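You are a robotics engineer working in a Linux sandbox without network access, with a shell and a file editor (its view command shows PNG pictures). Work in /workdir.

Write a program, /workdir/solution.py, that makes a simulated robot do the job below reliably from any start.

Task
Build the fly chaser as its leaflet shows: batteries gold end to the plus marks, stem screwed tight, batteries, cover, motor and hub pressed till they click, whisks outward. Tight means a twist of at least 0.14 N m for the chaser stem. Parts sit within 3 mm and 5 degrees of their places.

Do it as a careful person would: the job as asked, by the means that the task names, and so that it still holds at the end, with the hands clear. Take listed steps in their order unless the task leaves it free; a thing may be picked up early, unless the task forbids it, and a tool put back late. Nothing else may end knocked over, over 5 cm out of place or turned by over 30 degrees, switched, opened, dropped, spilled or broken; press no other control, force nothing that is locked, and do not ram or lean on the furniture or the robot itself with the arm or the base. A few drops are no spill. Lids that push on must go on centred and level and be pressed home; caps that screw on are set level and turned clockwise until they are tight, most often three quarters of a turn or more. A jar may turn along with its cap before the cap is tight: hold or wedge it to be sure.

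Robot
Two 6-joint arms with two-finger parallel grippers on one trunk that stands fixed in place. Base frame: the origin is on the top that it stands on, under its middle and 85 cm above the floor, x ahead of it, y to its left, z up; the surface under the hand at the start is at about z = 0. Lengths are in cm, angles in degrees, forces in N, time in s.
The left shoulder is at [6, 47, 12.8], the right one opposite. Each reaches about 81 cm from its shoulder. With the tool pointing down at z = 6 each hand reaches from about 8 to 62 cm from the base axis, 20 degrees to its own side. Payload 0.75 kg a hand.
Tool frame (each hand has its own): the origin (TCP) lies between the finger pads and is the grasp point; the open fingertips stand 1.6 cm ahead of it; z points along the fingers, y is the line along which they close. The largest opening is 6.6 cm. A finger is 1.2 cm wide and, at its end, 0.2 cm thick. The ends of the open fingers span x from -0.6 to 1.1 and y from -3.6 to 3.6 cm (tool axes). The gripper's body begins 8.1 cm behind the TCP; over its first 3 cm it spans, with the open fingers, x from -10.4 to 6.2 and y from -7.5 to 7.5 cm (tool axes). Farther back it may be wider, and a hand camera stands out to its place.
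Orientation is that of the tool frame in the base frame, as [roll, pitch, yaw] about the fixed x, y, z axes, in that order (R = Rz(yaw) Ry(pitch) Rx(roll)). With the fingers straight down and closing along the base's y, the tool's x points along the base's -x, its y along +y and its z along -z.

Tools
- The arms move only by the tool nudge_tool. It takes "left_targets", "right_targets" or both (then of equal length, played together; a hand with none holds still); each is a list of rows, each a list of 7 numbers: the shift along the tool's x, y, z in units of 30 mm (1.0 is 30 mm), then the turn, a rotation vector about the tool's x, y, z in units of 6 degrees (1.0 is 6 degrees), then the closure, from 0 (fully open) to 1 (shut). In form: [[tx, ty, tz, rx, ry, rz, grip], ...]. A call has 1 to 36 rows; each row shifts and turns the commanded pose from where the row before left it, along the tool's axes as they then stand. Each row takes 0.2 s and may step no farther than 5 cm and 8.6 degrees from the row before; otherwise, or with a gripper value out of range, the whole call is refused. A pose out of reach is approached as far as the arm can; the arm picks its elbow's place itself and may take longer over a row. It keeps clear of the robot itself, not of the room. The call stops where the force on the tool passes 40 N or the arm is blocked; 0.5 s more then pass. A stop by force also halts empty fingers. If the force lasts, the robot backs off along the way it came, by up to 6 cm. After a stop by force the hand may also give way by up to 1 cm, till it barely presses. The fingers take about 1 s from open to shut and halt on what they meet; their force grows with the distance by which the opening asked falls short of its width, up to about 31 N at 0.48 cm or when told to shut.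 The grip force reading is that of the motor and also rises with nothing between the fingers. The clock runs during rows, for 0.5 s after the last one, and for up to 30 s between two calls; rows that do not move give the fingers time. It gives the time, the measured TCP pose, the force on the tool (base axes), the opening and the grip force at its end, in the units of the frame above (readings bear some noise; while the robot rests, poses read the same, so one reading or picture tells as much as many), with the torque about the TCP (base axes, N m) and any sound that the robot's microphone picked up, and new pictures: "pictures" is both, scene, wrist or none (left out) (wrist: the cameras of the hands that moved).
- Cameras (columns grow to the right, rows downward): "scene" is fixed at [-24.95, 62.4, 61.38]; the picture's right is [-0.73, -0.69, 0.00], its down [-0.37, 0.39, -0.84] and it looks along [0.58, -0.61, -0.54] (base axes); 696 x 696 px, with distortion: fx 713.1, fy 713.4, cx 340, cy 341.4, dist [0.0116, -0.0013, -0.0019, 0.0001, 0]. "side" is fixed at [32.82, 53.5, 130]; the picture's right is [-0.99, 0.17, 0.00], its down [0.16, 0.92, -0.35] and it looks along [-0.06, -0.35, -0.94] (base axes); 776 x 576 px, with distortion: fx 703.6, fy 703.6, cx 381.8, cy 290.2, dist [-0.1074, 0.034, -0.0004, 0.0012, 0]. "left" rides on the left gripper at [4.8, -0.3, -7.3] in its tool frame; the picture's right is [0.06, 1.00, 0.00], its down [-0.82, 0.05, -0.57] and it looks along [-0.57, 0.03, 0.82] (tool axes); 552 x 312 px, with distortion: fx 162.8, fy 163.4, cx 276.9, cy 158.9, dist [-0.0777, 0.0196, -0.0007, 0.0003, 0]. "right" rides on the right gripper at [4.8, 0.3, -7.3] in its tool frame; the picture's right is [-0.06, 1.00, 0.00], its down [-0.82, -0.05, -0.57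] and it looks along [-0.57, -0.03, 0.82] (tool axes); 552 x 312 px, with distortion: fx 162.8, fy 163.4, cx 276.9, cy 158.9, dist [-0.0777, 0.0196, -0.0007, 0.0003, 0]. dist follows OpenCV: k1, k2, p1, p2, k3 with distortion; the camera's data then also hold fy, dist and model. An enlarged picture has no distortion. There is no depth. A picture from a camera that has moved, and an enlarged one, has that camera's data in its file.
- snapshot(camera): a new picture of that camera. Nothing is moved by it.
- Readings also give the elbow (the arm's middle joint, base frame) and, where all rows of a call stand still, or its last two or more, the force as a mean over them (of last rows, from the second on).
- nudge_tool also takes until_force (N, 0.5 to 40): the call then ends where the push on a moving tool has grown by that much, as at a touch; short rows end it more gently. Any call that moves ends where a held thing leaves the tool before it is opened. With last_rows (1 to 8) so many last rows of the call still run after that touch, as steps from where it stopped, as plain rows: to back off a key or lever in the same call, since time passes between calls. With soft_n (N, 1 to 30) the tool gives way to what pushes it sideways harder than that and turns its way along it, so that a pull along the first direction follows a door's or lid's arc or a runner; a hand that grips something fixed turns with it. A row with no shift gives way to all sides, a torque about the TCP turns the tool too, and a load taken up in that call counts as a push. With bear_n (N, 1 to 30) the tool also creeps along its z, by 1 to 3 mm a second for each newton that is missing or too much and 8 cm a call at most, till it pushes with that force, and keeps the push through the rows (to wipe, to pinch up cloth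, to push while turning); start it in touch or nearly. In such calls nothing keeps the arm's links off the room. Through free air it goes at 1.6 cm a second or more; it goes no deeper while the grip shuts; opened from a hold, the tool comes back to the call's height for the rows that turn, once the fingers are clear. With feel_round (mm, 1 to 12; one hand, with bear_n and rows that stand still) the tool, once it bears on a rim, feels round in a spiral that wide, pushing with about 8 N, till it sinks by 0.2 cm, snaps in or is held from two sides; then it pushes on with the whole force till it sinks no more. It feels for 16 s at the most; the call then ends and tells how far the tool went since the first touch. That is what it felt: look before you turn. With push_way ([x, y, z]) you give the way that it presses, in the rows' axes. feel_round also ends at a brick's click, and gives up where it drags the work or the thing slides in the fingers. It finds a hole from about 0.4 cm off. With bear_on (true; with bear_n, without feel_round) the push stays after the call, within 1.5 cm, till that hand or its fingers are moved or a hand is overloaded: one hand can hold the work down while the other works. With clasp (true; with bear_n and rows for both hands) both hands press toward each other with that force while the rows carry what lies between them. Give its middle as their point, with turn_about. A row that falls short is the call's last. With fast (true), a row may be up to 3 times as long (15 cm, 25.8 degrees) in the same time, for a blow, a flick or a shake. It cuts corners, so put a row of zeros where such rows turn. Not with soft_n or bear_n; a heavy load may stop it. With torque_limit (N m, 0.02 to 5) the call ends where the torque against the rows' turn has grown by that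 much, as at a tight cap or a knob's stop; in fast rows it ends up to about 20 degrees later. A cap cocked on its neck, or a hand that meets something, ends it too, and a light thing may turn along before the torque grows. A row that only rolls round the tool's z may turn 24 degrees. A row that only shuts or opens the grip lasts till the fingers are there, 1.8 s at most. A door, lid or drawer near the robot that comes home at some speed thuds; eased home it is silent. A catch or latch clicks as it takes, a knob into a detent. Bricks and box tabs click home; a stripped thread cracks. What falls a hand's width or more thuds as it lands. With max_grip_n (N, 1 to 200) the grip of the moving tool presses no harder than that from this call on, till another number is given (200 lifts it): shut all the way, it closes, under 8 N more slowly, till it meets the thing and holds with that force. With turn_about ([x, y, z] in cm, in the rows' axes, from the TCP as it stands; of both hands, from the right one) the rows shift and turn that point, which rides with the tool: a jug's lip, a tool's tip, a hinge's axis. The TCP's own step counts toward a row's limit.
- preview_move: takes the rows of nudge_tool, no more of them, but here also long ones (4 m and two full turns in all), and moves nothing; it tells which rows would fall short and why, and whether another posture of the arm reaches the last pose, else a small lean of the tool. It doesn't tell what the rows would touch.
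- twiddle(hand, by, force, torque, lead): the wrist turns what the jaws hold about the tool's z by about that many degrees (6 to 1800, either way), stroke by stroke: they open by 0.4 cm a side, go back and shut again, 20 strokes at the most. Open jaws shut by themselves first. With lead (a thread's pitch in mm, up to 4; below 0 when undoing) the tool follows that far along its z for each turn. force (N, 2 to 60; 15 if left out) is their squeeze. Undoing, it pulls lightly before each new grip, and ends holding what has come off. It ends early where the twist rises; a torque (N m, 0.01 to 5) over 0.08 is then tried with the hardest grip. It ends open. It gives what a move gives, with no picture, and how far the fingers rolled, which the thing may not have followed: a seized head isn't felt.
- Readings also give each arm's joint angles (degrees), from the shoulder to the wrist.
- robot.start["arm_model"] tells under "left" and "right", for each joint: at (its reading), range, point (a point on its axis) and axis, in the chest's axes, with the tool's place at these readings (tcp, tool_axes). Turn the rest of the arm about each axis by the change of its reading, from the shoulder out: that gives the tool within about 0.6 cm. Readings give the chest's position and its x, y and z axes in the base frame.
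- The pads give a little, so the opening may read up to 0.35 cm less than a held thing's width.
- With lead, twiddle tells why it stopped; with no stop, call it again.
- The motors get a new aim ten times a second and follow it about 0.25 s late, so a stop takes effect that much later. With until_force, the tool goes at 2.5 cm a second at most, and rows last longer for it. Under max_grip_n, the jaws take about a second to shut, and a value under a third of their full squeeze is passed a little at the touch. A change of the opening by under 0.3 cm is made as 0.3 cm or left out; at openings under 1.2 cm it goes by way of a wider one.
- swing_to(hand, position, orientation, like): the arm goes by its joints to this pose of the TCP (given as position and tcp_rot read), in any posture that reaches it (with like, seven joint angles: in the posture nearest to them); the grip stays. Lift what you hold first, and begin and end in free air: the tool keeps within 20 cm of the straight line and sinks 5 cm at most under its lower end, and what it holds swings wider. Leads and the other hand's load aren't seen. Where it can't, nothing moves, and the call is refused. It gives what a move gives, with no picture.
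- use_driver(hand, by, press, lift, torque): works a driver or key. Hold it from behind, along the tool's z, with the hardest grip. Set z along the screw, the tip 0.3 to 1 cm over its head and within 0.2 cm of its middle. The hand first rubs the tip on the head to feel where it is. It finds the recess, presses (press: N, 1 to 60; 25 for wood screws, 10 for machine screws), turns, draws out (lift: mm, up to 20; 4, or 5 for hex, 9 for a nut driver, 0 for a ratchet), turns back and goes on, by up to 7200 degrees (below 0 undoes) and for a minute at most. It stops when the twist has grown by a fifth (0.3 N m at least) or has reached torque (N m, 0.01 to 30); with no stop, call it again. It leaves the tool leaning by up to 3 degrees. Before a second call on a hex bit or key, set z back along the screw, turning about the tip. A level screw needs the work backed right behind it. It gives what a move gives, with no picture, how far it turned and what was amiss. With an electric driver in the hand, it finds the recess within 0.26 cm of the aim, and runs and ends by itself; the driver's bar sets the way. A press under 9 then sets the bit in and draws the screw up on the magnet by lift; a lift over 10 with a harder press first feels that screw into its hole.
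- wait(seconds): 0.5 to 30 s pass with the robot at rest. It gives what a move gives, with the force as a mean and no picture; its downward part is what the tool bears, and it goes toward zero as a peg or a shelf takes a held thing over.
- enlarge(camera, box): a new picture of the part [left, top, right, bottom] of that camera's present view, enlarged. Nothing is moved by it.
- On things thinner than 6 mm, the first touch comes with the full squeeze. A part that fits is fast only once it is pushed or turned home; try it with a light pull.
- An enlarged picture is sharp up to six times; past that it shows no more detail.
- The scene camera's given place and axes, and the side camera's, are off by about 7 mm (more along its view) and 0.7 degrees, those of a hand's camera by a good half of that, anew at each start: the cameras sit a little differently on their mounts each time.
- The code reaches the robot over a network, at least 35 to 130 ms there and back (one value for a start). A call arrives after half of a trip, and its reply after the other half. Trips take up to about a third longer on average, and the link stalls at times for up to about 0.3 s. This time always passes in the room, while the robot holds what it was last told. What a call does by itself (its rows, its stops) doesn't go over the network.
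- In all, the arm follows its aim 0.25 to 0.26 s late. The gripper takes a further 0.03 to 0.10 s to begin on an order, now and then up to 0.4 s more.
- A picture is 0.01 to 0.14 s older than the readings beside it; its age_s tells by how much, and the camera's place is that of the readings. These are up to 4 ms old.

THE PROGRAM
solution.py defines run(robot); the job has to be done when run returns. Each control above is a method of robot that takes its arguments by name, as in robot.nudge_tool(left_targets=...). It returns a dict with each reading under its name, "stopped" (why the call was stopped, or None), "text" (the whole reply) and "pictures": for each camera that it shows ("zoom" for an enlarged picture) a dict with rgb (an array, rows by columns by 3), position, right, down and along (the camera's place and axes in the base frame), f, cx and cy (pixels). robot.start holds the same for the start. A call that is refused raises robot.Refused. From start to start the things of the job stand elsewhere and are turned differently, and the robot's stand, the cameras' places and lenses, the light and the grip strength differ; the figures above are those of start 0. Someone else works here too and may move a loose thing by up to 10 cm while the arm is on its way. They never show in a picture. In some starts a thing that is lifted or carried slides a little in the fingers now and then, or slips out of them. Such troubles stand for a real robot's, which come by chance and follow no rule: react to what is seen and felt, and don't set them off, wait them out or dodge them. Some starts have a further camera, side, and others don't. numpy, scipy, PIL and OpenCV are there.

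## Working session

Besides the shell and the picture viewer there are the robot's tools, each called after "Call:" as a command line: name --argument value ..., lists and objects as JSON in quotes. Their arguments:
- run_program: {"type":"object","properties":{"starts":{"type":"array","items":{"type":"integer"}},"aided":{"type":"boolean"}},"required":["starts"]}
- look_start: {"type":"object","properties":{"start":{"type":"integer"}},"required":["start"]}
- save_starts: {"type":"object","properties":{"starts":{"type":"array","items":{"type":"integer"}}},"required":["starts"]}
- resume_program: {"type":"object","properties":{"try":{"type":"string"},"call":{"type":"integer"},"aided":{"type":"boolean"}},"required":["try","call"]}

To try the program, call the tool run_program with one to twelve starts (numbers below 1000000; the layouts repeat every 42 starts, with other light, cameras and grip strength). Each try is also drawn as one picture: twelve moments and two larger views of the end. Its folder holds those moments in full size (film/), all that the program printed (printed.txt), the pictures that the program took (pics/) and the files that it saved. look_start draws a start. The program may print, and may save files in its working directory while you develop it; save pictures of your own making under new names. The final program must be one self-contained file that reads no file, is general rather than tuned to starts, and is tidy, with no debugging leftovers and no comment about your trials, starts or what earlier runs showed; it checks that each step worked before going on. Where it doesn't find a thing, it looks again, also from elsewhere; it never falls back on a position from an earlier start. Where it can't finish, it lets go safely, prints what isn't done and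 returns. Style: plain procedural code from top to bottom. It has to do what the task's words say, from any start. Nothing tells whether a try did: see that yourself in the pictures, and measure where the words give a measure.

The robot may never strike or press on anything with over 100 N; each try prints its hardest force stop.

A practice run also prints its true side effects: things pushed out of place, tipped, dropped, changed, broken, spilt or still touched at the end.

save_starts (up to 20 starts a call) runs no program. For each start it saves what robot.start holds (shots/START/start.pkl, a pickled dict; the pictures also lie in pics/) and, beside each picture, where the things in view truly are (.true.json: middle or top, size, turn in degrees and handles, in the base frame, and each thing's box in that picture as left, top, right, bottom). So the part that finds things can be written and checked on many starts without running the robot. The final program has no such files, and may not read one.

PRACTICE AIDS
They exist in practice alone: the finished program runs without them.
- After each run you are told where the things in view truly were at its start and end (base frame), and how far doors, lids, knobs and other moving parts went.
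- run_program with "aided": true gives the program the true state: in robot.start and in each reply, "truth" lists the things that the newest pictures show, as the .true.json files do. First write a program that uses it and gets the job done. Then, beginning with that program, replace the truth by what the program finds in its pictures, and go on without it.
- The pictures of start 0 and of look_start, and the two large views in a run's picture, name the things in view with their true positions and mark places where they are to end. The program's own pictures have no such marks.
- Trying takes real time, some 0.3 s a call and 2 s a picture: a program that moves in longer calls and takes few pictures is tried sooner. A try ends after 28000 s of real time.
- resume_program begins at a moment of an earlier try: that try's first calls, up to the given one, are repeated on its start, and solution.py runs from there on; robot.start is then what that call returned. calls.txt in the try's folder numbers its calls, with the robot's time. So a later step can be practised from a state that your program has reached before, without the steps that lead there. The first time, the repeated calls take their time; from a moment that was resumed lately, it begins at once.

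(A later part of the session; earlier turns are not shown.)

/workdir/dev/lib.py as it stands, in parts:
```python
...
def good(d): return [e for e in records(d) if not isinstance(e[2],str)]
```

```bash
cd /workdir; cat src/c_fit.py src/g_find.py
```

```text
# ---------------------------------------------------------------------------
# Fitting the shapes to the edges in pictures
# ---------------------------------------------------------------------------

def project(view, points):
    """Pixels and depths of world points in a view."""
    c = apply(inv(view['T']), points)
    depth = c[..., 2]
    return c[..., :2] / np.maximum(depth, 0.3)[..., None] * view['f'] + view['c'], depth


def rays(view, pixels):
    """World directions through pixels, scaled to a depth of 1."""
    d = (np.asarray(pixels, float) - view['c']) / view['f']
    return np.concatenate([d, np.ones_like(d[..., :1])], -1) @ view['T'][:3, :3].T


def in_picture(view, pixels, margin=0):
    height, width = view['rgb'].shape[:2]
    return ((pixels > margin) & (pixels < [width - 1 - margin, height - 1 - margin])).all(-1)


def likeness(rgb, paint):
    """How well colours suit a paint, from 0 to 1."""
    r, g, b = np.moveaxis(rgb.astype(np.float32), -1, 0)
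    top = np.maximum(np.maximum(r, g), b)
    scale = top + 12
    vivid = (top - np.minimum(np.minimum(r, g), b)) / scale
    if paint == TEAL:
        return ramp((np.minimum(g, b) - r) / scale, 0.08, 0.24) * ramp(abs(g - b) / scale, 0.36, 0.22) * ramp(top, 18, 40)
    if paint == RED:
        return ramp((r - g - 1.5 * np.maximum(g - b, 0)) / scale, 0.12, 0.34) * ramp((b - g) / scale, 0.17, 0.08)
    if paint == PINK:
        return ramp((r - g) / scale, 0.1, 0.26) * ramp((b - g) / scale, 0.02, 0.11) * ramp(top, 25, 55)
    if paint == BLUE:
        return ramp((b - np.maximum(r, g)) / scale, 0.1, 0.3)
    if paint == GOLD:
        return ramp((g - b) / scale, 0.2, 0.42) * ramp((r - g) / scale, -0.05, 0.05) * ramp(top, 25, 60)
    if paint == BLACK:
        return ramp(top, 125, 65) * ramp(vivid * scale, 55, 25)
    if paint == WHITE:
        return ramp(top, 45, 120) * ramp(vivid, 0.42, 0.22)
    if paint == WOOD:
        return ramp((r - b) / scale, 0.1, 0.24) * ramp((g - b) / scale, 0.04, 0.12) * ramp((r - g) / scale, 0.0, 0.07)
    if paint == GREEN:
        return ramp((g - np.maximum(r, b)) / scale, 0.1, 0.25)
    if paint == HOLE:
        return ramp(top, 190, 110)
    return np.full(top.shape, 0.6, np.float32)


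def cast(shape, T, origin, directions):
    """Where rays first meet a shape: their depths and the solids that they meet."""
    origin = apply(inv(T), origin)
    directions = (directions @ T[:3, :3]).astype(np.float32)
    depth = np.full(len(directions), np.inf)
    solid = np.full(len(directions), -1)
    facing = np.zeros((len(directions), 3))
    to_balls = shape['balls'][:, :3] - origin
    along = unit(directions) @ to_balls.T
    near = norm(to_balls) ** 2 - along ** 2 < shape['balls'][:, 3] ** 2
    for k in np.flatnonzero(near.any(0)):
        rows, planes = np.flatnonzero(near[:, k]), shape['planes'][k]
        slope = directions[rows] @ planes[:, :3].T + np.float32(1e-9)
        t = (-planes[:, 3] - planes[:, :3] @ origin).astype(np.float32) / slope
        enter = np.where(slope < 0, t, -np.inf)
        face = enter.argmax(1)
        enter = enter[np.arange(len(rows)), face]
        hit = (enter < np.where(slope > 0, t, np.inf).min(1)) & (enter > 0) & (enter < depth[rows])
        depth[rows[hit]], solid[rows[hit]], facing[rows[hit]] = enter[hit], k, planes[face[hit], :3]
    return depth, solid, facing @ T[:3, :3].T


def cast_all(bodies, origin, directions):
    """Depth, paint and surface normal of what rays meet first among the bodies."""
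    depth = np.full(len(directions), np.inf)
    paint = np.full(len(directions), NOTHING)
    facing = np.zeros((len(directions), 3))
    for body in bodies:
        d, solid, n = cast(body['shape'], body['T'], origin, directions)
        hit = d < depth
        depth[hit], paint[hit], facing[hit] = d[hit], body['shape']['paint'][solid[hit]], n[hit]
    return depth, paint, facing


def outline(view, body, bodies, count):
    """Points on a body's visible edges, with the paints on both sides of them."""
    shape, T, eye = body['shape'], body['T'], view['T'][:3, 3]
    ends = shape['points'][shape['edges']]
    front = np.einsum('ijk,ik->ij', shape['sides'], apply(inv(T), eye) - ends[:, 0]) > 0
    edge = np.flatnonzero((front[:, 0] != front[:, 1]) | (front.all(1) & shape['sharp']))
    depth = project(view, apply(T, ends[edge]))[1]
    too_near = np.clip((2 - depth) / np.maximum(depth[:, ::-1] - depth, 0.001), 0, 1)
    ends[edge] += too_near[..., None] * (ends[edge, ::-1] - ends[edge])
    px, depth = project(view, apply(T, ends[edge]))
    size = np.array(view['rgb'].shape[1::-1])
    length = norm(np.diff(np.clip(px, 0, size), axis=1)[:, 0]).clip(0, 1e4) * (depth.min(1) > 1)
    full = norm(px[:, 1] - px[:, 0]).clip(0, 4000) * (length > 0)
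    spacing = max(length.sum() / count, 2.5)
    marks = np.arange(spacing / 2, full.sum(), spacing)
    which = np.searchsorted(np.cumsum(full), marks)
    part = (np.cumsum(full)[which] - marks) / full[which]
    edge, across = edge[which], unit(px[which, 1] - px[which, 0]) @ [[0, 1], [-1, 0]]
    local = ends[edge, 0] + part[:, None] * (ends[edge, 1] - ends[edge, 0])
    px, depth = project(view, apply(T, local))
    keep = in_picture(view, px, 4)
    across, local, px, depth = (a[keep] for a in (across, local, px, depth))
    looks = rays(view, np.concatenate([px, px - 2 * across, px + 2 * across]))
    d, paint, facing = (np.split(a, 3) for a in cast_all(bodies, eye, looks))
    same = paint[1] == paint[2]
    with np.errstate(invalid='ignore'):
        crease = (np.sum(facing[1] * facing[2], 1) < 0.6) | (abs(d[1] - d[2]) > 0.8)
    keep = (d[0] > depth - 0.04) & (~same | (crease & (paint[1] != NOTHING) & (paint[1] != BLACK)))
    keep &= (paint[1] != HIDDEN) & (paint[2] != HIDDEN)
    return dict(local=local[keep], px=px[keep], across=across[keep], paints=np.column_stack(paint[1:])[keep], spacing=spacing)


def edge_scores(view, line, reach):
    """Adds to an outline where, and how clearly, fitting edges lie across it."""
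    steps = np.arange(-reach - 4, reach + 5)
    grid = line['px'][:, None] + steps[None, :, None] * line['across'][:, None]
    along = (line['across'] @ [[0, 1], [-1, 0]])[:, None]
    colour = sum(cv2.remap(view['rgb'], (grid + k * along).astype(np.float32), None, cv2.INTER_LINEAR,
                           borderMode=cv2.BORDER_REPLICATE) for k in (-1, 0, 1)) / 3
    change = norm(colour[:, 2:] - colour[:, :-2])
    before, here, after = change[:, 2:-4], change[:, 3:-3], change[:, 4:-2]
    sides = (colour[:, 1:-7] + colour[:, 2:-6]) / 2, (colour[:, 6:-2] + colour[:, 7:-1]) / 2
    score = (here > before) * (here >= after) * here ** 2 / (here ** 2 + (6 + 0.05 * norm(colour[:, 4:-4])) ** 2)
    for k in (0, 1):
        own, other = line['paints'][:, k], line['paints'][:, 1 - k]
        for paint in np.unique(own[own != NOTHING]):
            rows = own == paint
            score[rows] *= 0.03 + 0.97 * likeness(sides[k][rows], paint)
            rows &= (other != paint) & (other != HOLE)
            score[rows] *= 1 - (0.85 if paint in PLAIN else 0.3) * likeness(sides[1 - k][rows], paint)
    score[line['paints'][:, 0] == line['paints'][:, 1]] *= 0.5
    line['score'] = score
    line['offset'] = steps[4:-4] + np.clip(0.5 * (after - before) / (2 * here - before - after + 1e-6), -0.5, 0.5)


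def pull(view, body, line, blur):
    """How far each outline point is from the picture's edge, and how sure that is."""
    world = apply(body['T'], line['local'])
    px, depth = project(view, world)
    off = line['offset'] - np.sum((px - line['px']) * line['across'], 1)[:, None]
    weight = line['score'] * np.exp(-0.5 * (off / blur) ** 2)
    weight *= weight / (weight.max(1, keepdims=True) + 1e-9)
    total = weight.sum(1)
    slope = np.column_stack([line['across'] * view['f'], -np.sum(line['across'] * (px - view['c']), 1)])
    slope = slope / np.maximum(depth, 1)[:, None] @ view['T'][:3, :3].T
    return (weight * off).sum(1) / (total + 1e-9), total / (total + 0.25), slope, world


def spread(shift_cm, turn_deg, R=np.eye(3)):
    """The information matrix of a pose that is known to so many cm and degrees along the axes of R."""
    both = np.kron(np.eye(2), R)
    return both @ np.diag(np.r_[np.ones(3) * shift_cm, np.ones(3) * turn_deg] ** -2.0) @ both.T


def fit(views, bodies, reach=12, rigs=(), count=260):
    """Moves the bodies that have an 'info', and the rigs that carry the views, till edges and shapes agree.

    Bodies with 'used' take part, the others only hide things.  Each used body gets a 'match' from 0 to 1."""
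    used = [b for b in bodies if b.get('used', 'info' in b)]
    free = [b for b in bodies if 'info' in b] + list(rigs)
    slot = {id(node): slice(6 * k, 6 * k + 6) for k, node in enumerate(free)}
    priors = [node.get('prior', node['T']) for node in free]
    mounts = [inv(v['rig']['T']) @ v['T'] if id(v.get('rig')) in slot else None for v in views]
    lines, H = [], np.zeros((6 * len(free),) * 2)
    for width in [w for w in (reach, reach // 2) if w > 7] + [6, 4]:
        lines = [(v, b, outline(v, b, bodies + v.get('hiders', []), count)) for v in views for b in used]
        lines = [entry for entry in lines if len(entry[2]['px']) > 3]
        for view, body, line in lines:
            edge_scores(view, line, width)
        for blur in np.geomspace(width / 2, max(width / 6, 0.9), 5 if free else 0):
            H, push = np.zeros((6 * len(free),) * 2), np.zeros(6 * len(free))
            for view, body, line in lines:
                error, weight, slope, world = pull(view, body, line, blur)
                J = np.zeros((len(error), len(push)))
                for node, sign in ((body, 1), (view.get('rig'), -1)):
                    if id(node) in slot:
                        J[:, slot[id(node)]] = sign * np.c_[slope, np.radians(np.cross(world - node['T'][:3, 3], slope))]
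                weight = weight / (0.6 * blur) ** 2 / np.sqrt(max(weight.sum() / 12, 1))
                H += J.T @ (J * weight[:, None])
                push += J.T @ (error * weight)
            for node, prior in zip(free, priors):
                H[slot[id(node)], slot[id(node)]] += node['info']
                push[slot[id(node)]] += node['info'] @ gap(node['T'], prior)
            step = np.linalg.solve(H, push)
            for node in free:
                node['T'] = moved(node['T'], step[slot[id(node)]])
            for view, mount in zip(views, mounts):
                if mount is not None:
                    view['T'] = view['rig']['T'] @ mount
    for body in used:
        sure = [pull(v, b, line, 1.2)[1] for v, b, line in lines if b is body]
        body['seen'] = sum(map(len, sure))
        body['proof'] = sum((pull(v, b, line, 1.2)[1] - 0.33).sum() * line['spacing'] for v, b, line in lines if b is body)
        body['match'] = np.mean(np.concatenate(sure)) / 0.8 if sure else 0.0
    for node in free:
        node['cov'] = inv(H)[slot[id(node)], slot[id(node)]]
    return lines


def sight_map(view, bodies):
    """Which pixels are not covered by the fingers or by these bodies."""
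    height, width = view['rgb'].shape[:2]
    grid = np.mgrid[2:width:5, 2:height:5].T
    depth = cast_all(bodies + view.get('hiders', []), view['T'][:3, 3], rays(view, grid.reshape(-1, 2)))[0]
    free = cv2.erode(np.isinf(depth).reshape(grid.shape[:2]).astype(np.uint8), np.ones((3, 3)))
    return np.pad(cv2.resize(free, (width - 2, height - 2), interpolation=cv2.INTER_NEAREST), 1)


def nearness_maps(view, radius):
    """For each pixel, whether each paint, and an edge of each of 8 directions, is near."""
    if radius not in view['maps']:
        dx, dy = (cv2.Sobel(view['rgb'], cv2.CV_32F, *d, scale=0.25) for d in ((1, 0), (0, 1)))
        xx, xy, yy = (dx * dx).sum(2), (dx * dy).sum(2), (dy * dy).sum(2)
        power = np.hypot(xx - yy, 2 * xy)
        strength = power / (power + (7 + 0.05 * norm(view['rgb'])) ** 2)
        bins = np.arctan2(2 * xy, xx - yy) * 4 / np.pi
        layers = [likeness(view['rgb'], paint) for paint in range(PAINTS)]
        layers += [strength * (abs((bins - k + 4) % 8 - 4) < 0.8) for k in range(8)]
        disc = cv2.getStructuringElement(cv2.MORPH_ELLIPSE, (2 * radius + 1,) * 2)
        layers = np.array([cv2.blur(cv2.dilate((255 * layer).astype(np.uint8), disc), (radius | 1,) * 2) for layer in layers])
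        layers[[NOTHING, HIDDEN, STEEL, HOLE]] = 255
        view['maps'][radius] = layers
    return view['maps'][radius]


def disc_of(radius, step, plane=(X, Y)):
    grid = np.mgrid[-radius:radius + step / 2:step, -radius:radius + step / 2:step].reshape(2, -1).T
    return grid[norm(grid) <= radius + step / 2] @ np.array(plane)


def search(views, shape, poses, shifts, slack=0.35):
    """Tries a shape at these poses, each with all the shifts.  Returns the best score and shifted pose for each."""
    found = []
    for T in poses:
        body, total, count = dict(shape=shape, T=T), np.zeros(len(shifts)), np.full(len(shifts), 10.0)
        for view in views:
            line = outline(view, body, [body], 60)
            if len(line['px']) < 5:
                continue
            points = apply(inv(view['T']) @ T, line['local']).astype(np.float32)
            maps = nearness_maps(view, 2 ** int(np.clip(np.log2(slack * view['f'] / np.median(points[:, 2])) + 0.5, 0, 4)))
            x, y, z = points.T[:, :, None] + (shifts @ view['T'][:3, :3]).T[:, None].astype(np.float32)
            _, height, width = maps.shape
            zoom = np.float32(view['f']) / np.maximum(z, 1)
            cell = (y * zoom + np.float32(view['c'][1] + 0.5)).clip(0, height - 1).astype(np.int32) * width
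            cell += (x * zoom + np.float32(view['c'][0] + 0.5)).clip(0, width - 1).astype(np.int32)
            bins = PAINTS + np.rint(np.arctan2(*line['across'].T[::-1]) * 8 / np.pi).astype(int) % 8
            edge, left, right = (maps.take(cell + (layer * height * width)[:, None]) for layer in (bins, *line['paints'].T))
            shown = view['open'].take(cell)
            total += ((edge * shown).astype(np.float32) * left * right).sum(0) / 255 ** 3
            count += 0.25 * len(cell) + 0.75 * shown.sum(0)
        best = np.argmax(total / count)
        found.append((total[best] / count[best], shift(shifts[best]) @ T))
    return found


# ---------------------------------------------------------------------------
# Finding things in the pictures
# ---------------------------------------------------------------------------

UPRIGHT, UPSIDE_DOWN, ON_LEFT, ON_RIGHT, ON_END = (0, 0, 0), (180, 0, 0), (90, 0, 0), (-90, 0, 0), (0, -90, 0)
# For each part: the paint to look for and about how many square cm of it show, the step between the yaws that are
# tried, and the ways that it may lie, each with the span of yaws that look different.  The likely ways come first.
PARTS = dict(
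    base=dict(paint=TEAL, area=110, step=10, likely=1, rests=[(UPRIGHT, 360)]),
    battery=dict(paint=BLUE, area=7, step=20, likely=1, rests=[(UPRIGHT, 360), (ON_END, 1), ((0, 90, 0), 1)]),
    cover=dict(paint=WHITE, area=50, step=12, likely=1, rests=[(UPRIGHT, 180), (ON_LEFT, 360), (ON_END, 360), (UPSIDE_DOWN, 180)]),
    stem=dict(paint=None, step=7.5, likely=1, rests=[(UPRIGHT, 1), (ON_LEFT, 360)]),
    motor=dict(paint=TEAL, area=18, step=20, likely=1, rests=[(ON_LEFT, 360), (UPRIGHT, 1)]),
    hub=dict(paint=RED, area=12, step=15, likely=3, rests=[(UPRIGHT, 180), (ON_LEFT, 360), (UPSIDE_DOWN, 180), (ON_END, 360)]),
    whisk=dict(paint=PINK, area=30, step=8, likely=4, rests=[((0, 5, 0), 360), (ON_LEFT, 360), (ON_RIGHT, 360), (UPSIDE_DOWN, 360)]))
CELL = 0.5
GROUND = np.moveaxis(np.mgrid[7:58:CELL, -42:60:CELL, 1.8:2], 0, -1)[:, :, 0]


def named(name):
    return [body for body in state['things'] if body['name'] == name]


def middle_of(body):
    corners = body['shape']['points']
    return apply(body['T'], (corners.min(0) + corners.max(0)) / 2)


def lies_over(name, points, margin=0.0):
    return np.any([(abs(apply(inv(body['T']), points)[..., :2]) < body['shape']['bounds'][0, 1, :2] - margin).all(-1)
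                   for body in named(name)], 0)


def resting(name, rest, yaw, point):
    """The pose of a part that lies at a point."""
    body = make_body(name, turn(yaw * Z) @ turn(rest))
    level = BOARD_Z * lies_over('board', point) + DECK_Z * lies_over('base', point, 0.5) * (name != 'base')
    return shift(*(point - middle_of(body))[:2], level - corners_of(body)[:, 2].min()) @ body['T']


def at_pixels(image, view, points):
    """What an image of the view's size holds where these points show, and 0 outside."""
    px, depth = project(view, points)
    inside = in_picture(view, px) & (depth > 1)
    px = np.where(inside[..., None], px, 0).round().astype(int)
    return image[px[..., 1], px[..., 0]] * inside


def solid_things(*left_out):
    return [body for body in things_but(*left_out) if body['name'] not in ('table', 'board', 'zone', 'unknown')]


def surroundings(*left_out):
    """The shapes and poses of the things that may hide others."""
    return [dict(shape=body['shape'], T=body['T']) for body in things_but(*left_out) if body['name'] not in ('table', 'zone', 'unknown', 'trunk')]


def unexplained(views, *left_out):
    """Copies of views in which the known things are covered up."""
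    return [dict(view, open=sight_map(view, solid_things(*left_out))) for view in views]


def paint_map(views, paint):
    """How much of a paint shows at each place of the table."""
    total, weight = np.zeros(GROUND.shape[:2]), np.full(GROUND.shape[:2], 0.05)
    for view in views:
        sight = at_pixels(view['open'], view, GROUND) * unit(view['T'][:3, 3] - GROUND)[..., 2] ** 3
        total += sight * at_pixels(nearness_maps(view, 4)[paint], view, GROUND) / 255
        weight += sight
    return total / weight


def patches(views, paint, area):
    """The middles of the patches of a paint, first those whose area is nearest to this; white stands out only on the board."""
    mask = (paint_map(views, paint) > 0.35) & ((paint != WHITE) | lies_over('board', GROUND, 1.5))
    count, labels = cv2.connectedComponents(cv2.morphologyEx(mask.astype(np.uint8), cv2.MORPH_CLOSE, np.ones((3, 3))))
    cells = [GROUND[labels == k] for k in range(1, count)]
    cells = sorted((c for c in cells if len(c) * CELL ** 2 > area / 12), key=lambda c: abs(np.log(len(c) * CELL ** 2 / area)))
    return [(c.min(0) + c.max(0)) / 2 for c in cells[:6]]


def best_views(views, points, count):
    """The views that show these points best, from different sides."""
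    toward = np.array([view['T'][:3, 3] for view in views]) - np.mean(points, 0)
    worth = np.array([at_pixels(view['open'], view, points).mean() ** 2 * min(view['f'] / far, 14)
                      for view, far in zip(views, norm(toward))]) * unit(toward)[:, 2]
    chosen = []
    while len(chosen) < count and worth.max() > 0.2:
        chosen.append(views[worth.argmax()])
        worth *= (0.3 + 0.7 * ramp(angle(toward, toward[worth.argmax()]), 0, 30)) * (worth < worth.max())
    return chosen


def guesses(views, name, point, radius, rests):
    """The best scores and poses of a part near a point: for each way of lying, two that point differently."""
    part, found = PARTS[name], []
    near = best_views(views, point + disc_of(radius, radius / 2), 2 if part['paint'] in PLAIN else 4)
    for rest, span in rests:
        poses = [resting(name, rest, yaw, point) for yaw in np.arange(0, span, part['step'])]
        tried = sorted(search(near, SHAPES[name], poses, disc_of(radius, 0.45)), key=lambda guess: -guess[0])
        found += tried[:1] + [guess for guess in tried if norm(gap(guess[1], tried[0][1])[3:]) > 70][:1]
    return found


def refine(views, body, reach, doubt=(0.8, 10, np.eye(3)), stands_for=None):
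    """Fits a body to views, among the other things; returns how well it matches."""
    trial = dict(shape=body['shape'], T=body['T'], info=spread(*doubt))
    lines = fit(views, [trial] + surroundings(body, stands_for), reach, count=160)
    if DRAW[0] and reach != 10 or DRAW[0] > 1: dump(views, lines)  # debug
    body.update({key: trial[key] for key in ('T', 'match', 'seen', 'proof', 'cov')})
    return body['match'] if body['seen'] > 25 else 0.0


def skin_of(body):
    return apply(body['T'], body['shape']['skin'][:, :3])


def sunk(body):
    """How deep a body reaches into the board or the table."""
    corners = corners_of(body)
    return (BOARD_Z * lies_over('board', corners, 0.5) - corners[:, 2]).max()


def merit(body):
    """How much speaks for a fitted pose."""
    return body['proof'] - 0.6 * abs(body['proof']) * ramp(sunk(body), 0.5, 1.2)


def fitted(views, name, found, stands_for=None):
    """The best guesses that match once they are fitted, and lie on the table and not within other things."""
    found = sorted(found, key=lambda guess: -guess[0])[:6]
    bodies = [make_body(name, T) for score, T in found if score > max(0.6 * found[0][0], 0.08)]
    bodies = [body for body in bodies if refine(best_views(views, skin_of(body), 4), body, 10, stands_for=stands_for) > 0.38]
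    return [body for body in bodies if corners_of(body)[:, 2].min() < 5.5 and sunk(body) < 1.3
            and clearance(carried(body['T'], body['shape']['skin']), solid_things(stands_for)).min() > -1.2
            and clearance(np.r_[middle_of(body), 0], named('zone')) > 0]


def find_near(views, name, point, radius, rests, stands_for=None):
    """The pose of a part near a point that most of the views' edges speak for."""
    bodies = fitted(views, name, guesses(views, name, point, radius, rests), stands_for)
    return max(bodies, key=lambda body: merit(body) * (1 + 0.1 * body['T'][2, 2]), default=None)


def candidates(views, name, any_way=False):
    """Yields the places on the table where a part may lie, the likeliest first."""
    part = PARTS[name]
    views = unexplained(views, *(named('base') if part['paint'] != TEAL else []))
    rests, weak = part['rests'][:None if any_way else part['likely']], []
    for point in patches(views, part['paint'], part['area']) if part['paint'] else ():
        body = find_near(views, name, point, 4, rests)
        if body is not None and body['match'] > 0.55:
            yield body
        elif body is not None:
            weak.append(body)
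    yield from sorted(weak, key=lambda body: -body['match'])
    if part['paint'] not in PLAIN:
        found = [guess for point in GROUND[8::18, 8::18].reshape(-1, 3) for guess in guesses(views, name, point, 6.4, rests)]
        yield from sorted(fitted(views, name, found), key=lambda body: -body['match'])
```

```bash
cd /workdir/runs; cut -c1-420 058_start7/log.txt | sed -n 14,60p; ls 058_start7 | head -50
```

```text
128 held 0.81 [ 0.   -0.01  0.01  0.24  0.53  0.49]
131 cmp 0.74 0.75 held [-0.02  0.01  0.01 -0.05 -0.31 -0.  ] on [-0.04 -0.01  0.11 -0.28 -0.51 -0.  ]
138 cmp 0.67 0.64 held [-0.02  0.    0.03  0.   -0.21  0.04] on [-0.    0.02  0.08  0.08  0.42 -0.11]
142 cmp 0.73 0.64 held [ 0.01 -0.   -0.02  0.33  0.09  0.17] on [-0.01  0.04 -0.    0.13  0.25 -0.1 ]
150 creep 96:-6,6/0 70:-5,-6/1 27:3,-10/0 27:2,-8/0 28:2,-6/0 33:-1,5/1 34:-1,11/1 33:-2,10/1 [-0.01  0.02 -0.08]
166 creep 88:-1,2/0 89:-3,5/0 84:0,-4/-1 87:2,4/0 90:0,17/1 53:3,-2/0 43:0,-6/1 40:-1,1/2 29:-3,-1/0 20:-4,0/2 18:-10,5/3 15:-13,6/4 12:-16,6/4 12:-17,6/3 12:-17,6/2 11:-18,1/2 [-0.14 -0.02 -0.1 ]
169 cmp 0.73 0.65 held [ 0.01 -0.    0.02  0.13  0.39 -0.48] on [-0.01 -0.02 -0.    0.05 -0.39  0.16]
169 misfit [-0.19 -0.09  0.76] 1.35
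172 held 0.79 [ 0.05  0.01 -0.1   7.52 -0.55  4.38]
177 cmp 0.75 0.64 held [-0.06  0.    0.09  0.26  0.03 -0.14] on [-0.   -0.02  0.01 -0.14  0.4   0.09]
190 creep 85:-3,-2/0 90:-3,5/0 91:-3,9/1 61:5,-1/0 58:1,0/0 43:3,-5/3 46:0,5/1 44:-1,3/3 46:-4,6/3 44:-11,1/3 41:-11,-7/2 39:-1,-2/3 36:1,-5/1 [ 0.02 -0.05 -0.36]
202 creep 116:1,-5/0 117:1,-1/0 119:-1,4/1 105:-2,8/0 99:-3,16/1 81:-2,15/1 43:-3,2/2 33:-9,3/2 24:-18,-2/2 22:-20,-5/4 14:-28,-4/3 10:-32,0/8 [-0.34 -0.01 -0.07]
205 cmp 0.69 0.61 held [ 0.02 -0.02 -0.01  0.42  0.49  0.56] on [ 0.02  0.12 -0.03 -0.17 -0.34  0.02]
205 misfit [-0.38  0.    0.79] 1.58
208 held 0.74 [ 0.03  0.01 -0.04  4.33  0.48  1.61]
212 cmp 0.71 0.62 held [-0.05  0.01  0.07  0.36 -0.52  0.04] on [-0.01 -0.09 -0.02  0.08 -0.11  0.05]
225 creep 86:-15,-13/0 89:-22,-10/0 86:-2,-2/1 80:-1,-2/2 64:4,-5/2 67:4,-1/3 66:3,-2/2 65:2,-6/1 56:3,6/2 56:2,6/2 55:2,5/3 38:-3,-28/1 58:-5,9/3 [-0.04  0.13 -0.6 ]
243 creep 140:-6,13/0 126:-4,-1/0 128:-6,7/2 98:-4,-8/1 95:-1,-6/0 78:8,-7/0 69:-1,0/2 63:-8,1/2 48:-12,7/4 45:-15,9/4 38:-21,7/5 38:-21,8/7 37:-23,6/6 37:-24,6/7 36:-24,5/5 37:-26,5/5 33:-28,0/4 31:-28,-4/6 [-0.28 -0.06 -0.31]
246 cmp 0.61 0.61 held [-0.01 -0.    0.02  0.18  0.02  0.19] on [-0.05 -0.   -0.02  0.05  0.12  0.15]
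246 misfit [-0.3  -0.13  0.99] 5.16
249 held 0.53 [ 0.08 -0.01 -0.12  2.71 -0.14  1.11]
254 cmp 0.71 0.6 held [-0.09  0.01  0.11 -0.05 -0.26  0.14] on [-0.17  0.04 -0.02 -0.04  0.03  1.91]
266 creep 78:-26,9/0 75:-16,11/1 67:-13,3/2 59:-1,0/1 63:0,5/4 63:-3,5/5 62:-3,5/5 57:-2,6/4 58:-8,12/7 49:0,4/5 47:0,2/4 44:0,1/4 [ 0.01 -0.08 -0.35]
278 creep 115:0,-8/0 113:0,-8/0 105:1,-1/0 81:1,1/0 84:-3,9/0 67:0,7/2 53:-8,2/3 44:-10,-4/2 32:-19,-7/3 18:-29,-5/4 14:-32,-4/5 8:-39,-4/6 [-0.49 -0.04  0.09]
281 cmp 0.68 0.63 held [ 0.02 -0.    0.   -0.09  1.23 -0.17] on [-0.02 -0.03  0.01  0.12  0.03  0.32]
281 misfit [-0.51 -0.18  0.59] 1.67
284 held 0.68 [ 0.05 -0.   -0.1  -0.41 -1.31  0.08]
284 TROUBLE the battery does not go in
297 chaser 0.74 [ 0.06  0.02 -0.13  0.05 -0.55  0.4 ]
298 held 0.72 [-0.01 -0.02  0.23 -4.94  0.   -2.63]
298 carry left direct 18.42
305 held 0.79 [-0.01  0.    0.02 -1.6   1.03 -0.43]
308 cmp 0.8 0.75 held [ 0.01  0.01 -0.03 -0.61 -1.09  0.24] on [-0.09 -0.02  0.15 -0.37  0.4  -0.05]
314 cmp 0.77 0.71 held [-0.05  0.01  0.06  0.41  0.32  0.13] on [-0.02  0.03  0.04 -0.35  0.06 -0.25]
318 cmp 0.78 0.69 held [ 0.03 -0.01 -0.03  0.4  -0.03  0.18] on [ 0.02  0.01  0.04  0.02  0.23 -0.1 ]
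326 creep 82:-7,4/0 78:-5,3/1 79:-5,7/2 40:0,-3/0 22:3,-6/1 23:4,-3/0 27:2,7/3 20:3,10/1 [-0.01  0.02  0.  ]
338 creep 79:-2,1/0 80:-11,-8/0 78:-8,-6/0 77:-6,1/1 72:-3,11/2 51:2,9/2 28:8,4/2 17:8,7/4 16:6,8/2 14:5,7/4 15:4,7/5 13:1,11/7 [-0.05 -0.1  -0.06]
341 cmp 0.65 0.6 held [ 0.01  0.    0.02  0.2   1.35 -0.64] on [-0.    0.07 -0.03  0.13  0.02 -0.23]
341 misfit [-0.07 -0.07  0.78] 2.45
347 creep 58:-9,-6/0 57:-9,-6/3 55:-11,-5/4 47:-19,4/4 39:-27,6/6 37:-28,6/8 [-0.27  0.06 -0.39]
347 push [-0.25  0.06 -0.94  1.59  1.07 -1.94] [  2.3 -11.1  10.2]
350 push [-0.25  0.04 -0.91  1.98  0.02 -2.6 ] [  4.7 -11.1  14.4]
353 push [-0.25  0.02 -0.91  2.24 -0.55 -2.86] [  5.2 -10.8  16.9]
356 push [-0.12 -0.14 -0.86  2.07 -1.95 -3.45] [ 3.3  4.2 17.5]
359 push [-0.1  -0.15 -0.85  2.2  -2.16 -3.5 ] [  6.3 -13.7  25.1]
362 push [-0.07 -0.19 -0.82  2.1  -2.49 -3.66] [ 3.9 -1.3 26.5]
363 nudge_tool {'stopped': 'stopped in row 3 (left hand): the force on the tool passed its limit at 40 N (the readings'}
calls.txt
ck_0101_stock.pkl
ck_0122_battery.pkl
ck_0365_battery.pkl
ck_0409_battery.pkl
ck_0416_battery_home.pkl
ck_0438_battery.pkl
film
film.png
fit0131_001.jpg
fit0138_002.jpg
fit0142_003.jpg
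fit0169_004.jpg
fit0177_005.jpg
fit0205_006.jpg
fit0212_007.jpg
fit0246_008.jpg
fit0254_009.jpg
fit0281_010.jpg
fit0308_011.jpg
fit0314_012.jpg
fit0318_013.jpg
fit0341_014.jpg
log.txt
pics
printed.txt
rec.pkl
rec1.pkl
rec2.pkl
rec3.pkl
solution.py
```

```bash
cd /workdir; cat > /tmp/a.py <<'E'
exec(open('/workdir/dev/lib.py').read())
L=good('/workdir/runs/058_start7')
for n in range(436,497):
    name,k,r=L[n]
    if 'left_position' in r: print(n,name,r['t'],r['left_position'],r['left_tcp_rot'],r['left_opening'],r['left_grip_force'],r.get('heard'),(r['stopped'] or '')[:60])
E
python3 /tmp/a.py
```

```text
436 nudge_tool 426.2 [36.95, 30.2, 2.07] [-170.5, -12.3, 1.3] 3.19 0.0 None 
437 nudge_tool 427.4 [37.01, 30.2, 2.05] [-170.6, -12.4, 1.4] 1.32 28.7 None 
438 nudge_tool 429.1 [36.92, 30.25, 7.07] [-170.7, -12.0, 1.1] 1.32 29.2 None 
439 wait 430.3 [36.93, 30.24, 7.1] [-170.8, -11.9, 0.9] 1.32 28.6 None 
441 swing_to 432.5 [38.56, 14.11, 18.94] [140.1, -21.7, 25.2] 1.32 29.2 None 
442 nudge_tool 434.9 [32.83, 5.33, 38.51] [94.1, 2.5, 32.9] 1.3 29.7 None 
443 nudge_tool 437.4 [34.44, -2.43, 27.66] [75.4, 51.3, 28.4] 1.3 28.5 None 
444 nudge_tool 439.6 [34.28, 1.6, 13.11] [10.9, 71.9, -13.9] 1.3 29.2 None 
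445 wait 440.7 [34.29, 1.65, 13.12] [10.7, 71.9, -14.0] 1.3 29.4 None 
447 nudge_tool 441.9 [34.28, 1.66, 13.09] [10.8, 71.9, -14.0] 1.3 28.9 None 
448 swing_to 443.6 [34.26, 1.68, 13.0] [10.9, 71.9, -13.8] 1.3 28.7 None 
449 swing_to 445.1 [34.24, 1.68, 12.97] [11.0, 71.9, -13.7] 1.3 29.3 None 
450 wait 446.2 [34.23, 1.69, 12.95] [11.1, 71.9, -13.7] 1.3 29.1 None 
452 swing_to 449.1 [34.22, 1.7, 12.93] [11.2, 72.0, -13.6] 1.3 28.5 None 
453 wait 450.2 [34.22, 1.7, 12.91] [11.3, 72.0, -13.5] 1.3 28.8 None 
455 nudge_tool 452.3 [34.2, 1.7, 12.88] [11.4, 72.0, -13.4] 1.3 29.6 None 
456 nudge_tool 453.7 [34.2, 1.67, 12.81] [11.5, 72.2, -13.3] 1.3 29.1 None 
457 nudge_tool 457.7 [31.65, 3.92, 13.38] [-127.4, 10.0, -160.2] 1.3 28.8 None 
458 nudge_tool 459.7 [29.91, 15.69, 22.05] [-146.8, 9.2, 177.1] 1.32 29.3 None 
459 swing_to 461.5 [23.75, 37.33, 30.03] [-178.7, 0.3, 179.8] 1.32 29.1 None 
460 nudge_tool 462.4 [23.74, 37.35, 30.05] [-178.7, 0.3, 179.8] 1.32 29.1 None 
461 swing_to 464.3 [23.74, 37.36, 30.1] [-178.7, 0.4, 179.8] 1.32 29.4 None 
462 wait 465.4 [23.75, 37.36, 30.12] [-178.7, 0.4, 179.8] 1.32 28.6 None 
464 swing_to 467.4 [23.76, 37.36, 30.16] [-178.7, 0.5, 179.9] 1.32 28.7 None 
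465 wait 468.5 [23.77, 37.37, 30.18] [-178.7, 0.5, 179.9] 1.32 29.3 None 
468 swing_to 471.4 [23.76, 37.42, 30.22] [-178.8, 0.6, 179.9] 1.32 29.1 None 
469 swing_to 473.4 [23.77, 37.42, 30.24] [-178.8, 0.6, 179.9] 1.32 28.8 None 
470 swing_to 474.9 [33.09, 21.84, 30.31] [175.4, 5.1, 117.4] 1.32 28.6 None 
471 swing_to 476.3 [32.96, 2.11, 23.76] [166.6, -0.5, 55.2] 1.32 29.2 None 
472 swing_to 477.8 [22.05, -14.31, 11.93] [167.3, -15.4, -6.5] 1.32 28.4 None 
473 wait 478.9 [22.09, -14.36, 11.97] [167.1, -15.6, -6.5] 1.32 29.4 None 
475 nudge_tool 480.7 [22.11, -14.4, 11.96] [167.1, -15.6, -6.5] 1.32 28.2 None 
476 nudge_tool 482.1 [22.13, -14.36, 11.95] [167.2, -15.6, -6.5] 1.32 28.8 None 
477 swing_to 483.6 [33.29, 1.94, 23.34] [166.9, -1.2, 55.1] 1.32 29.4 None 
478 swing_to 485.1 [33.12, 21.64, 30.14] [175.5, 4.8, 117.4] 1.3 29.3 None 
479 swing_to 486.5 [23.79, 37.35, 30.13] [-178.8, 0.2, 179.8] 1.3 28.8 None 
480 nudge_tool 487.3 [23.73, 37.41, 30.06] [-178.9, 0.1, 179.9] 1.3 29.0 None 
481 swing_to 488.9 [23.71, 37.42, 30.04] [-178.9, 0.1, 179.9] 1.3 28.9 None 
482 wait 490.0 [23.71, 37.42, 30.03] [-178.9, 0.1, 179.9] 1.3 29.1 None 
484 swing_to 492.1 [23.69, 37.43, 30.01] [-178.9, 0.0, 179.9] 1.3 28.7 None 
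485 wait 493.2 [23.68, 37.43, 30.01] [-178.9, 0.0, 179.9] 1.3 29.0 None 
488 swing_to 495.4 [23.65, 37.41, 30.01] [-178.9, 0.0, 179.9] 1.3 28.8 None 
489 swing_to 496.7 [23.64, 37.41, 30.0] [-178.9, 0.0, 179.9] 1.3 29.8 None 
490 swing_to 498.1 [28.65, 31.74, 30.93] [179.7, 3.2, 152.1] 0.0 22.8 thud stopped (left hand): the held thing left the tool; the comma
491 nudge_tool 499.6 [28.57, 31.79, 30.91] [179.8, 2.9, 152.3] 0.99 0.0 None 
492 swing_to 500.7 [23.77, 37.31, 30.16] [-178.9, 0.2, 179.7] 0.99 0.1 thud 
493 nudge_tool 501.6 [23.72, 37.32, 30.11] [-178.9, 0.1, 179.7] 0.99 0.2 thud, thud 
494 swing_to 503.1 [23.71, 37.33, 30.09] [-178.9, 0.1, 179.7] 0.99 0.1 thud 
495 wait 504.2 [23.7, 37.34, 30.08] [-178.9, 0.1, 179.7] 0.99 0.2 None 
```

```bash
cd /workdir/runs; grep -H 'slipped out' */log.txt | cut -c1-150; echo; ls -d */ | wc -l; du -sh .; df -h /workdir | tail -1
```

```text
045_start2/log.txt:828 TROUBLE the motor slipped out of the fingers
045_start2/log.txt:900 TROUBLE the motor slipped out of the fingers
048_start0/log.txt:143 TROUBLE the battery slipped out of the fingers
048_start4/log.txt:331 TROUBLE the cover slipped out of the fingers
048_start4/log.txt:712 TROUBLE the stem slipped out of the fingers
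048_start7/log.txt:1007 TROUBLE the whisk slipped out of the fingers
048_start8/log.txt:768 TROUBLE the stem slipped out of the fingers
058_start7/log.txt:490 TROUBLE the battery slipped out of the fingers
058_start8/log.txt:733 TROUBLE the whisk slipped out of the fingers

86
4.0G	.
/dev/vda        252G  5.7G   76G   7% /
```

```bash
cd /workdir/runs; for d in 058*; do echo == $d; grep 'TROUBLE\|END\|HOME' $d/log.txt | cut -c1-330 | sed 's/HOME \([a-z]*\).*/\1/' | grep -v 'not in sight' | tr '\n' ';'; echo; done
```

```text
== 058_start0
168 battery;193 TROUBLE the fingers do not get at the battery;216 TROUBLE no grasp brings the battery to its place;251 TROUBLE the fingers do not get at the battery;370 battery;454 cover;610 stem;645 TROUBLE the motor and the stem do not show as they should;769 motor;859 hub;928 whisk;946 TROUBLE the fingers do not get at the whisk;1070 whisk;1074 END base[22.9, -0.2, 2.8]/-20/2 cover[20.0, 0.8, 4.7]/-20/2 stem[27.0, -1.8, 10.1]/-113/2 motor[26.7, -1.8, 18.3]/75/2 hub[26.6, -1.8, 20.7]/118/2 whisk[30.7, -9.5, 21.6]/-62/2 whisk[22.5, 5.9, 21.3]/118/4;
== 058_start24
171 battery;190 TROUBLE the fingers do not get at the battery;293 battery;379 cover;585 stem;607 TROUBLE the fingers missed the motor;778 motor;901 hub;973 whisk;1055 whisk;1060 END base[29.8, 10.3, 2.9]/100/0 cover[30.3, 7.4, 5.0]/-80/0 stem[29.1, 14.8, 10.1]/100/0 motor[29.1, 14.9, 18.3]/-99/0 hub[29.1, 14.9, 20.7]/135/0 whisk[23.0, 21.0, 21.4]/135/3 whisk[35.3, 8.8, 21.4]/-45/3;
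== 058_start28
174 battery;192 TROUBLE the fingers do not get at the battery;211 TROUBLE no grasp brings the battery to its place;293 TROUBLE the battery does not show in the fingers;405 battery;494 cover;633 stem;754 motor;842 hub;904 whisk;972 whisk;977 END base[27.4, 3.7, 2.9]/179/0 cover[30.4, 3.7, 5.0]/0/0 stem[22.8, 3.8, 10.1]/116/0 motor[22.9, 3.9, 18.3]/-35/2 hub[22.9, 4.0, 20.7]/108/2 whisk[20.2, 12.2, 21.2]/108/5 whisk[25.7, -4.2, 21.7]/-72/2;
== 058_start35
185 battery;253 battery;329 cover;474 stem;614 motor;734 hub;796 whisk;904 whisk;908 END base[20.8, 3.0, 2.7]/15/3 cover[17.8, 2.2, 4.6]/-164/3 stem[24.9, 4.2, 10.1]/102/3 motor[24.5, 4.2, 18.3]/-150/4 hub[24.4, 4.2, 20.7]/160/4 whisk[32.5, 1.3, 21.9]/-20/1 whisk[16.2, 7.1, 20.9]/160/6;
== 058_start4
122 TROUBLE the fingers do not get at the battery;218 battery;296 battery;442 cover;470 TROUBLE the way is out of reach;605 stem;719 motor;825 hub;888 whisk;963 whisk;967 END base[19.5, 8.1, 2.6]/-159/4 cover[22.2, 9.2, 4.9]/21/4 stem[14.7, 6.4, 9.5]/5/4 motor[14.2, 6.4, 17.6]/5/4 hub[14.0, 6.4, 20.1]/-114/4 whisk[10.3, -1.5, 20.4]/-114/6 whisk[17.5, 14.3, 21.1]/65/3;
== 058_start7
284 TROUBLE the battery does not go in;416 battery;454 TROUBLE the battery has slid in the fingers;474 TROUBLE the way is out of reach;490 TROUBLE the battery slipped out of the fingers;1160 END base[20.4, -12.5, 2.7]/170/3 cover[25.3, -31.7, 2.8]/-12/0 stem[37.6, -18.9, 7.5]/90/0 motor[39.4, -23.7, 2.4]/-165/90 hub[35.4, -34.1, 1.6]/-90/0 whisk[24.2, 20.7, 2.0]/-37/78 whisk[38.6, 17.4, 2.4]/-90/0;
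== 058_start8
180 battery;255 battery;337 cover;481 stem;620 motor;708 hub;733 TROUBLE the whisk slipped out of the fingers;932 TROUBLE the whisk does not go in;995 whisk;1056 whisk;1061 END base[16.0, 10.2, 2.7]/34/4 cover[13.4, 8.6, 4.6]/-146/4 stem[19.3, 12.8, 10.2]/171/4 motor[18.8, 12.8, 18.3]/-166/5 hub[18.6, 12.9, 20.8]/-77/5 whisk[16.5, 21.3, 21.2]/103/6 whisk[20.4, 4.4, 21.8]/-77/4;
== 058_start9
185 battery;262 battery;271 TROUBLE the cover is not where it should be;460 TROUBLE the cover does not go in;565 TROUBLE the cover is not where it should be;648 cover;794 stem;894 motor;914 TROUBLE the fingers do not get at the hub;1030 hub;1094 whisk;1209 whisk;1213 END base[22.1, 8.2, 2.9]/-62/0 cover[20.7, 10.8, 5.0]/-61/0 stem[24.3, 4.2, 10.1]/84/0 motor[24.3, 4.2, 18.3]/-116/1 hub[24.3, 4.3, 20.7]/-106/1 whisk[21.8, -4.0, 21.6]/-106/2 whisk[26.7, 12.6, 21.3]/74/4;
```

View /workdir/runs/058_start7/fit0281_010.jpg

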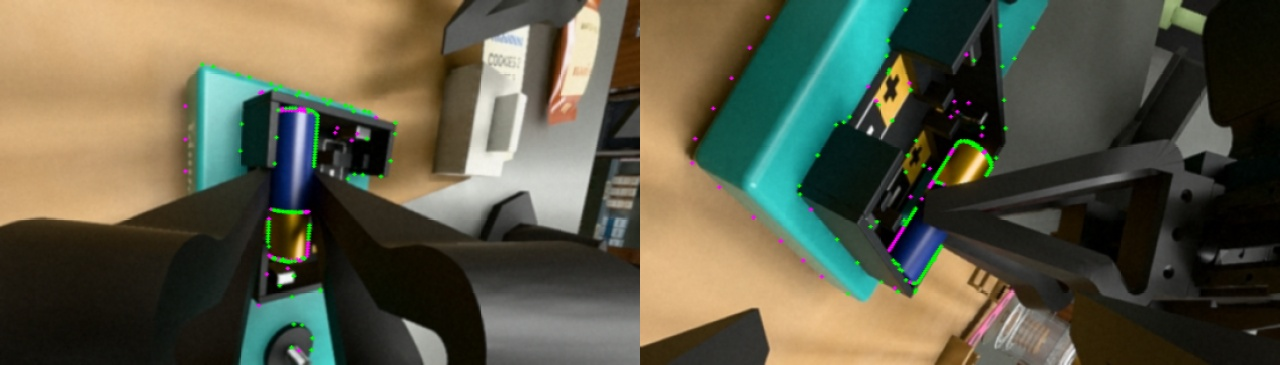

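```bash
cd /workdir; cat > /tmp/a.py <<'E'
exec(open('/workdir/dev/lib.py').read())
L=good('/workdir/runs/058_start7')
for n in (128,142,150,166,202,243,278,338,362,472):
    name,k,r=L[n]
    if 'left_position' in r: print(n,name,r['t'],r['left_position'],r['left_tcp_rot'],r['left_joint angles'],r['left_force'])
E
python3 /tmp/a.py; cd runs; for s in 0 24 4 28 9; do echo "=== $s"; grep -B6 'do not get at\|missed' 058_start$s/log.txt | cut -c1-330; done
```

```text
150 nudge_tool 149.8 [23.63, -11.54, 6.39] [167.0, -26.8, -9.2] [79.6, 42.0, 0.0, 62.1, -24.2, 55.9, -102.6] [2.3, -10.8, 1.3]
166 nudge_tool 163.4 [23.8, -11.5, 5.62] [166.0, -26.1, -7.7] [79.2, 42.2, 0.0, 63.2, -23.9, 54.3, -101.2] [1.5, -2.9, 2.8]
202 nudge_tool 192.9 [24.05, -11.43, 5.63] [155.6, -23.9, -2.6] [77.5, 37.6, 0.0, 73.2, -22.5, 40.6, -96.9] [1.5, -1.3, 9.0]
243 nudge_tool 226.9 [24.03, -11.27, 5.88] [147.5, -19.3, 2.2] [75.8, 34.6, 0.0, 79.7, -18.5, 30.8, -94.7] [2.0, -1.4, 5.5]
278 nudge_tool 255.4 [24.03, -11.11, 5.43] [145.8, -20.6, 2.1] [76.0, 34.0, 0.0, 82.6, -22.1, 26.8, -91.8] [2.8, -2.3, 6.3]
338 nudge_tool 313.3 [23.27, -11.22, 5.72] [168.8, -27.3, -6.4] [80.7, 43.5, 0.0, 60.6, -26.3, 59.1, -98.3] [-0.5, 11.0, 3.7]
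362 nudge_tool 335.4 [23.35, -11.11, 5.48] [166.5, -22.8, -3.1] [79.3, 43.1, 0.0, 60.8, -21.5, 58.4, -98.1] [3.9, -1.3, 26.5]
472 swing_to 477.8 [22.05, -14.31, 11.93] [167.3, -15.4, -6.5] [78.6, 55.2, 0.0, 23.9, -10.4, 83.8, -110.1] [-4.4, 19.2, -4.5]
=== 0
168 HOME battery [([19.5, -0.6, 3.9], -18.0, 34), ([48.8, 34.0, 0.7], 117.0, 6)]
179 battery  m0.76 d[-0.3   0.1   0.37] yaw 1 tilt 10/6
179 misfit [16.91 38.77 -3.71] 135.29
179 plan left handover 37.21 [0.   0.74 1.18] [ 0.5   0.26 -0.83] 5.0 0.8 
186 hover 0.78 119 [ 0.01 -0.03  0.21 -0.7   0.16 -0.06]
193 creep 188:-5,-2/0 75:-38,49/1 65:-51,47/2 57:-57,45/8 57:-57,46/7 53:-58,46/14 [-0.35  0.56 -0.62]
193 TROUBLE the fingers do not get at the battery
--
227 chaser 0.71 [ 0.01 -0.01  0.02  0.15 -0.22  0.23]
238 battery  m0.65 d[-0.28  0.17  0.38] yaw 1 tilt 3/11
238 misfit [17.45 38.92 -3.83] 131.06
238 plan left direct 65.34 [0.2  0.54 1.22] [ 0.42  0.18 -0.89] 1.44 0.8 
244 hover 0.7 115 [ 0.08  0.26 -0.36  3.85  1.82  2.22]
251 creep 187:-20,-2/0 95:-47,27/0 54:-39,45/0 51:-43,43/7 50:-43,43/14 50:-43,44/16 [-0.25  0.58 -0.52]
251 TROUBLE the fingers do not get at the battery
--
935 whisk    m0.70 d[-0.22 -0.    0.2 ] yaw 1 tilt 90/90
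935   by board 0.8 [ 0.02 -0.2   0.07  0.   -0.01  0.02]
935 misfit [ 20.81 -21.92 -19.42] 151.94
935 plan left handover 20.44 [3.51 1.01 1.  ] [ 0.13 -0.08 -0.99] 0.18 1.8 
941 hover 0.83 103 [ 0.04  0.02 -0.02  0.01  0.76  0.09]
946 creep 184:5,16/0 98:-60,44/3 79:-64,42/13 78:-63,42/13 [-0.54  0.36 -0.87]
946 TROUBLE the fingers do not get at the whisk
=== 24
171 HOME battery [([33.9, 43.6, 0.7], -172.0, 132), ([31.9, 7.1, 4.1], 100.0, 9)]
180 battery  m0.83 d[ 0.4  -0.67  0.3 ] yaw -0 tilt 9/132
180 misfit [ 35.59 -11.07  -3.46] 88.83
180 plan left direct 13.59 [0.2  0.44 0.99] [-0.03  0.26 -0.96] 1.44 0.8 
185 hover 0.83 115 [-0.2   0.09 -0.29 -1.08  4.49  1.21]
190 creep 180:-8,15/0 93:-39,16/2 43:-27,10/9 43:-27,11/13 [-0.32  0.21 -0.35]
190 TROUBLE the fingers do not get at the battery
--
593   by board 0.84 [-0.13 -0.01  0.04  0.01  0.    0.  ]
593 misfit [-40.68  -7.48 -13.09] 89.85
593 plan right direct 5.88 [-0.06  0.58  2.5 ] [-0.03 -0.04 -1.  ] 3.4 1.8 
598 hover 0.7 94 [-0.13  0.1  -0.44  1.42  0.87  1.09]
605 creep 181:-3,2/0 158:-1,4/0 133:-4,4/0 123:-8,2/0 32:-1,-1/0 10:4,6/0 [0.01 0.04 0.22]
606 shut 3.04 32.8
607 TROUBLE the fingers missed the motor
=== 4
110 battery  m0.68 d[-0.5   0.03 -0.  ] yaw -0 tilt 1/0
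110   by board 0.56 [ 0.02 -0.22 -0.07  0.    0.    0.02]
110 misfit [-7.31 -5.93 -2.83] 43.85
110 plan left direct 5.17 [0.2  0.   1.08] [-0.    0.01 -1.  ] 1.44 1.8 
115 hover 0.81 112 [-0.09 -0.14 -0.17 -3.89  1.22  0.2 ]
122 creep 176:1,0/0 153:3,-1/0 133:2,-4/0 119:3,-7/0 49:-2,1/8 50:-3,2/13 [-0.07 -0.01 -0.5 ]
122 TROUBLE the fingers do not get at the battery
=== 28
174 HOME battery [([50.3, 23.0, 0.7], 80.0, 167), ([30.4, 5.2, 4.1], -179.0, 7)]
183 battery  m0.75 d[-0.02 -0.14 -0.2 ] yaw 0 tilt 3/167
183 misfit [-20.16 -20.76  -3.6 ] 100.1
183 plan left handover 45.87 [0.   0.97 1.  ] [ 0.54 -0.08 -0.84] 5.0 0.8 
188 hover 0.74 120 [-0.06 -0.02  0.28 -2.32 -8.34 -0.36]
192 creep 181:-6,-11/0 160:10,116/25 161:10,134/35 [ 1.08  1.22 -1.43]
192 TROUBLE the fingers do not get at the battery
=== 9
903 hub      m0.80 d[-0.77 -0.   -0.13] yaw -180 tilt 0/0
903   by board 0.94 [ 0.02 -0.01 -0.03  0.    0.01  0.01]
903 misfit [ 25.93  -3.56 -20.01] 1.9
903 plan right direct 3.57 [0.28 0.   1.97] [ 0.39 -0.13 -0.91] 1.79 1.8 
908 hover 0.85 78 [-0.09  0.02  0.13  0.07  0.11 -0.05]
914 creep 188:-15,-11/0 141:-69,-58/6 121:-68,-54/8 92:-47,-47/8 [-0.2  -0.33 -0.67]
914 TROUBLE the fingers do not get at the hub
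```

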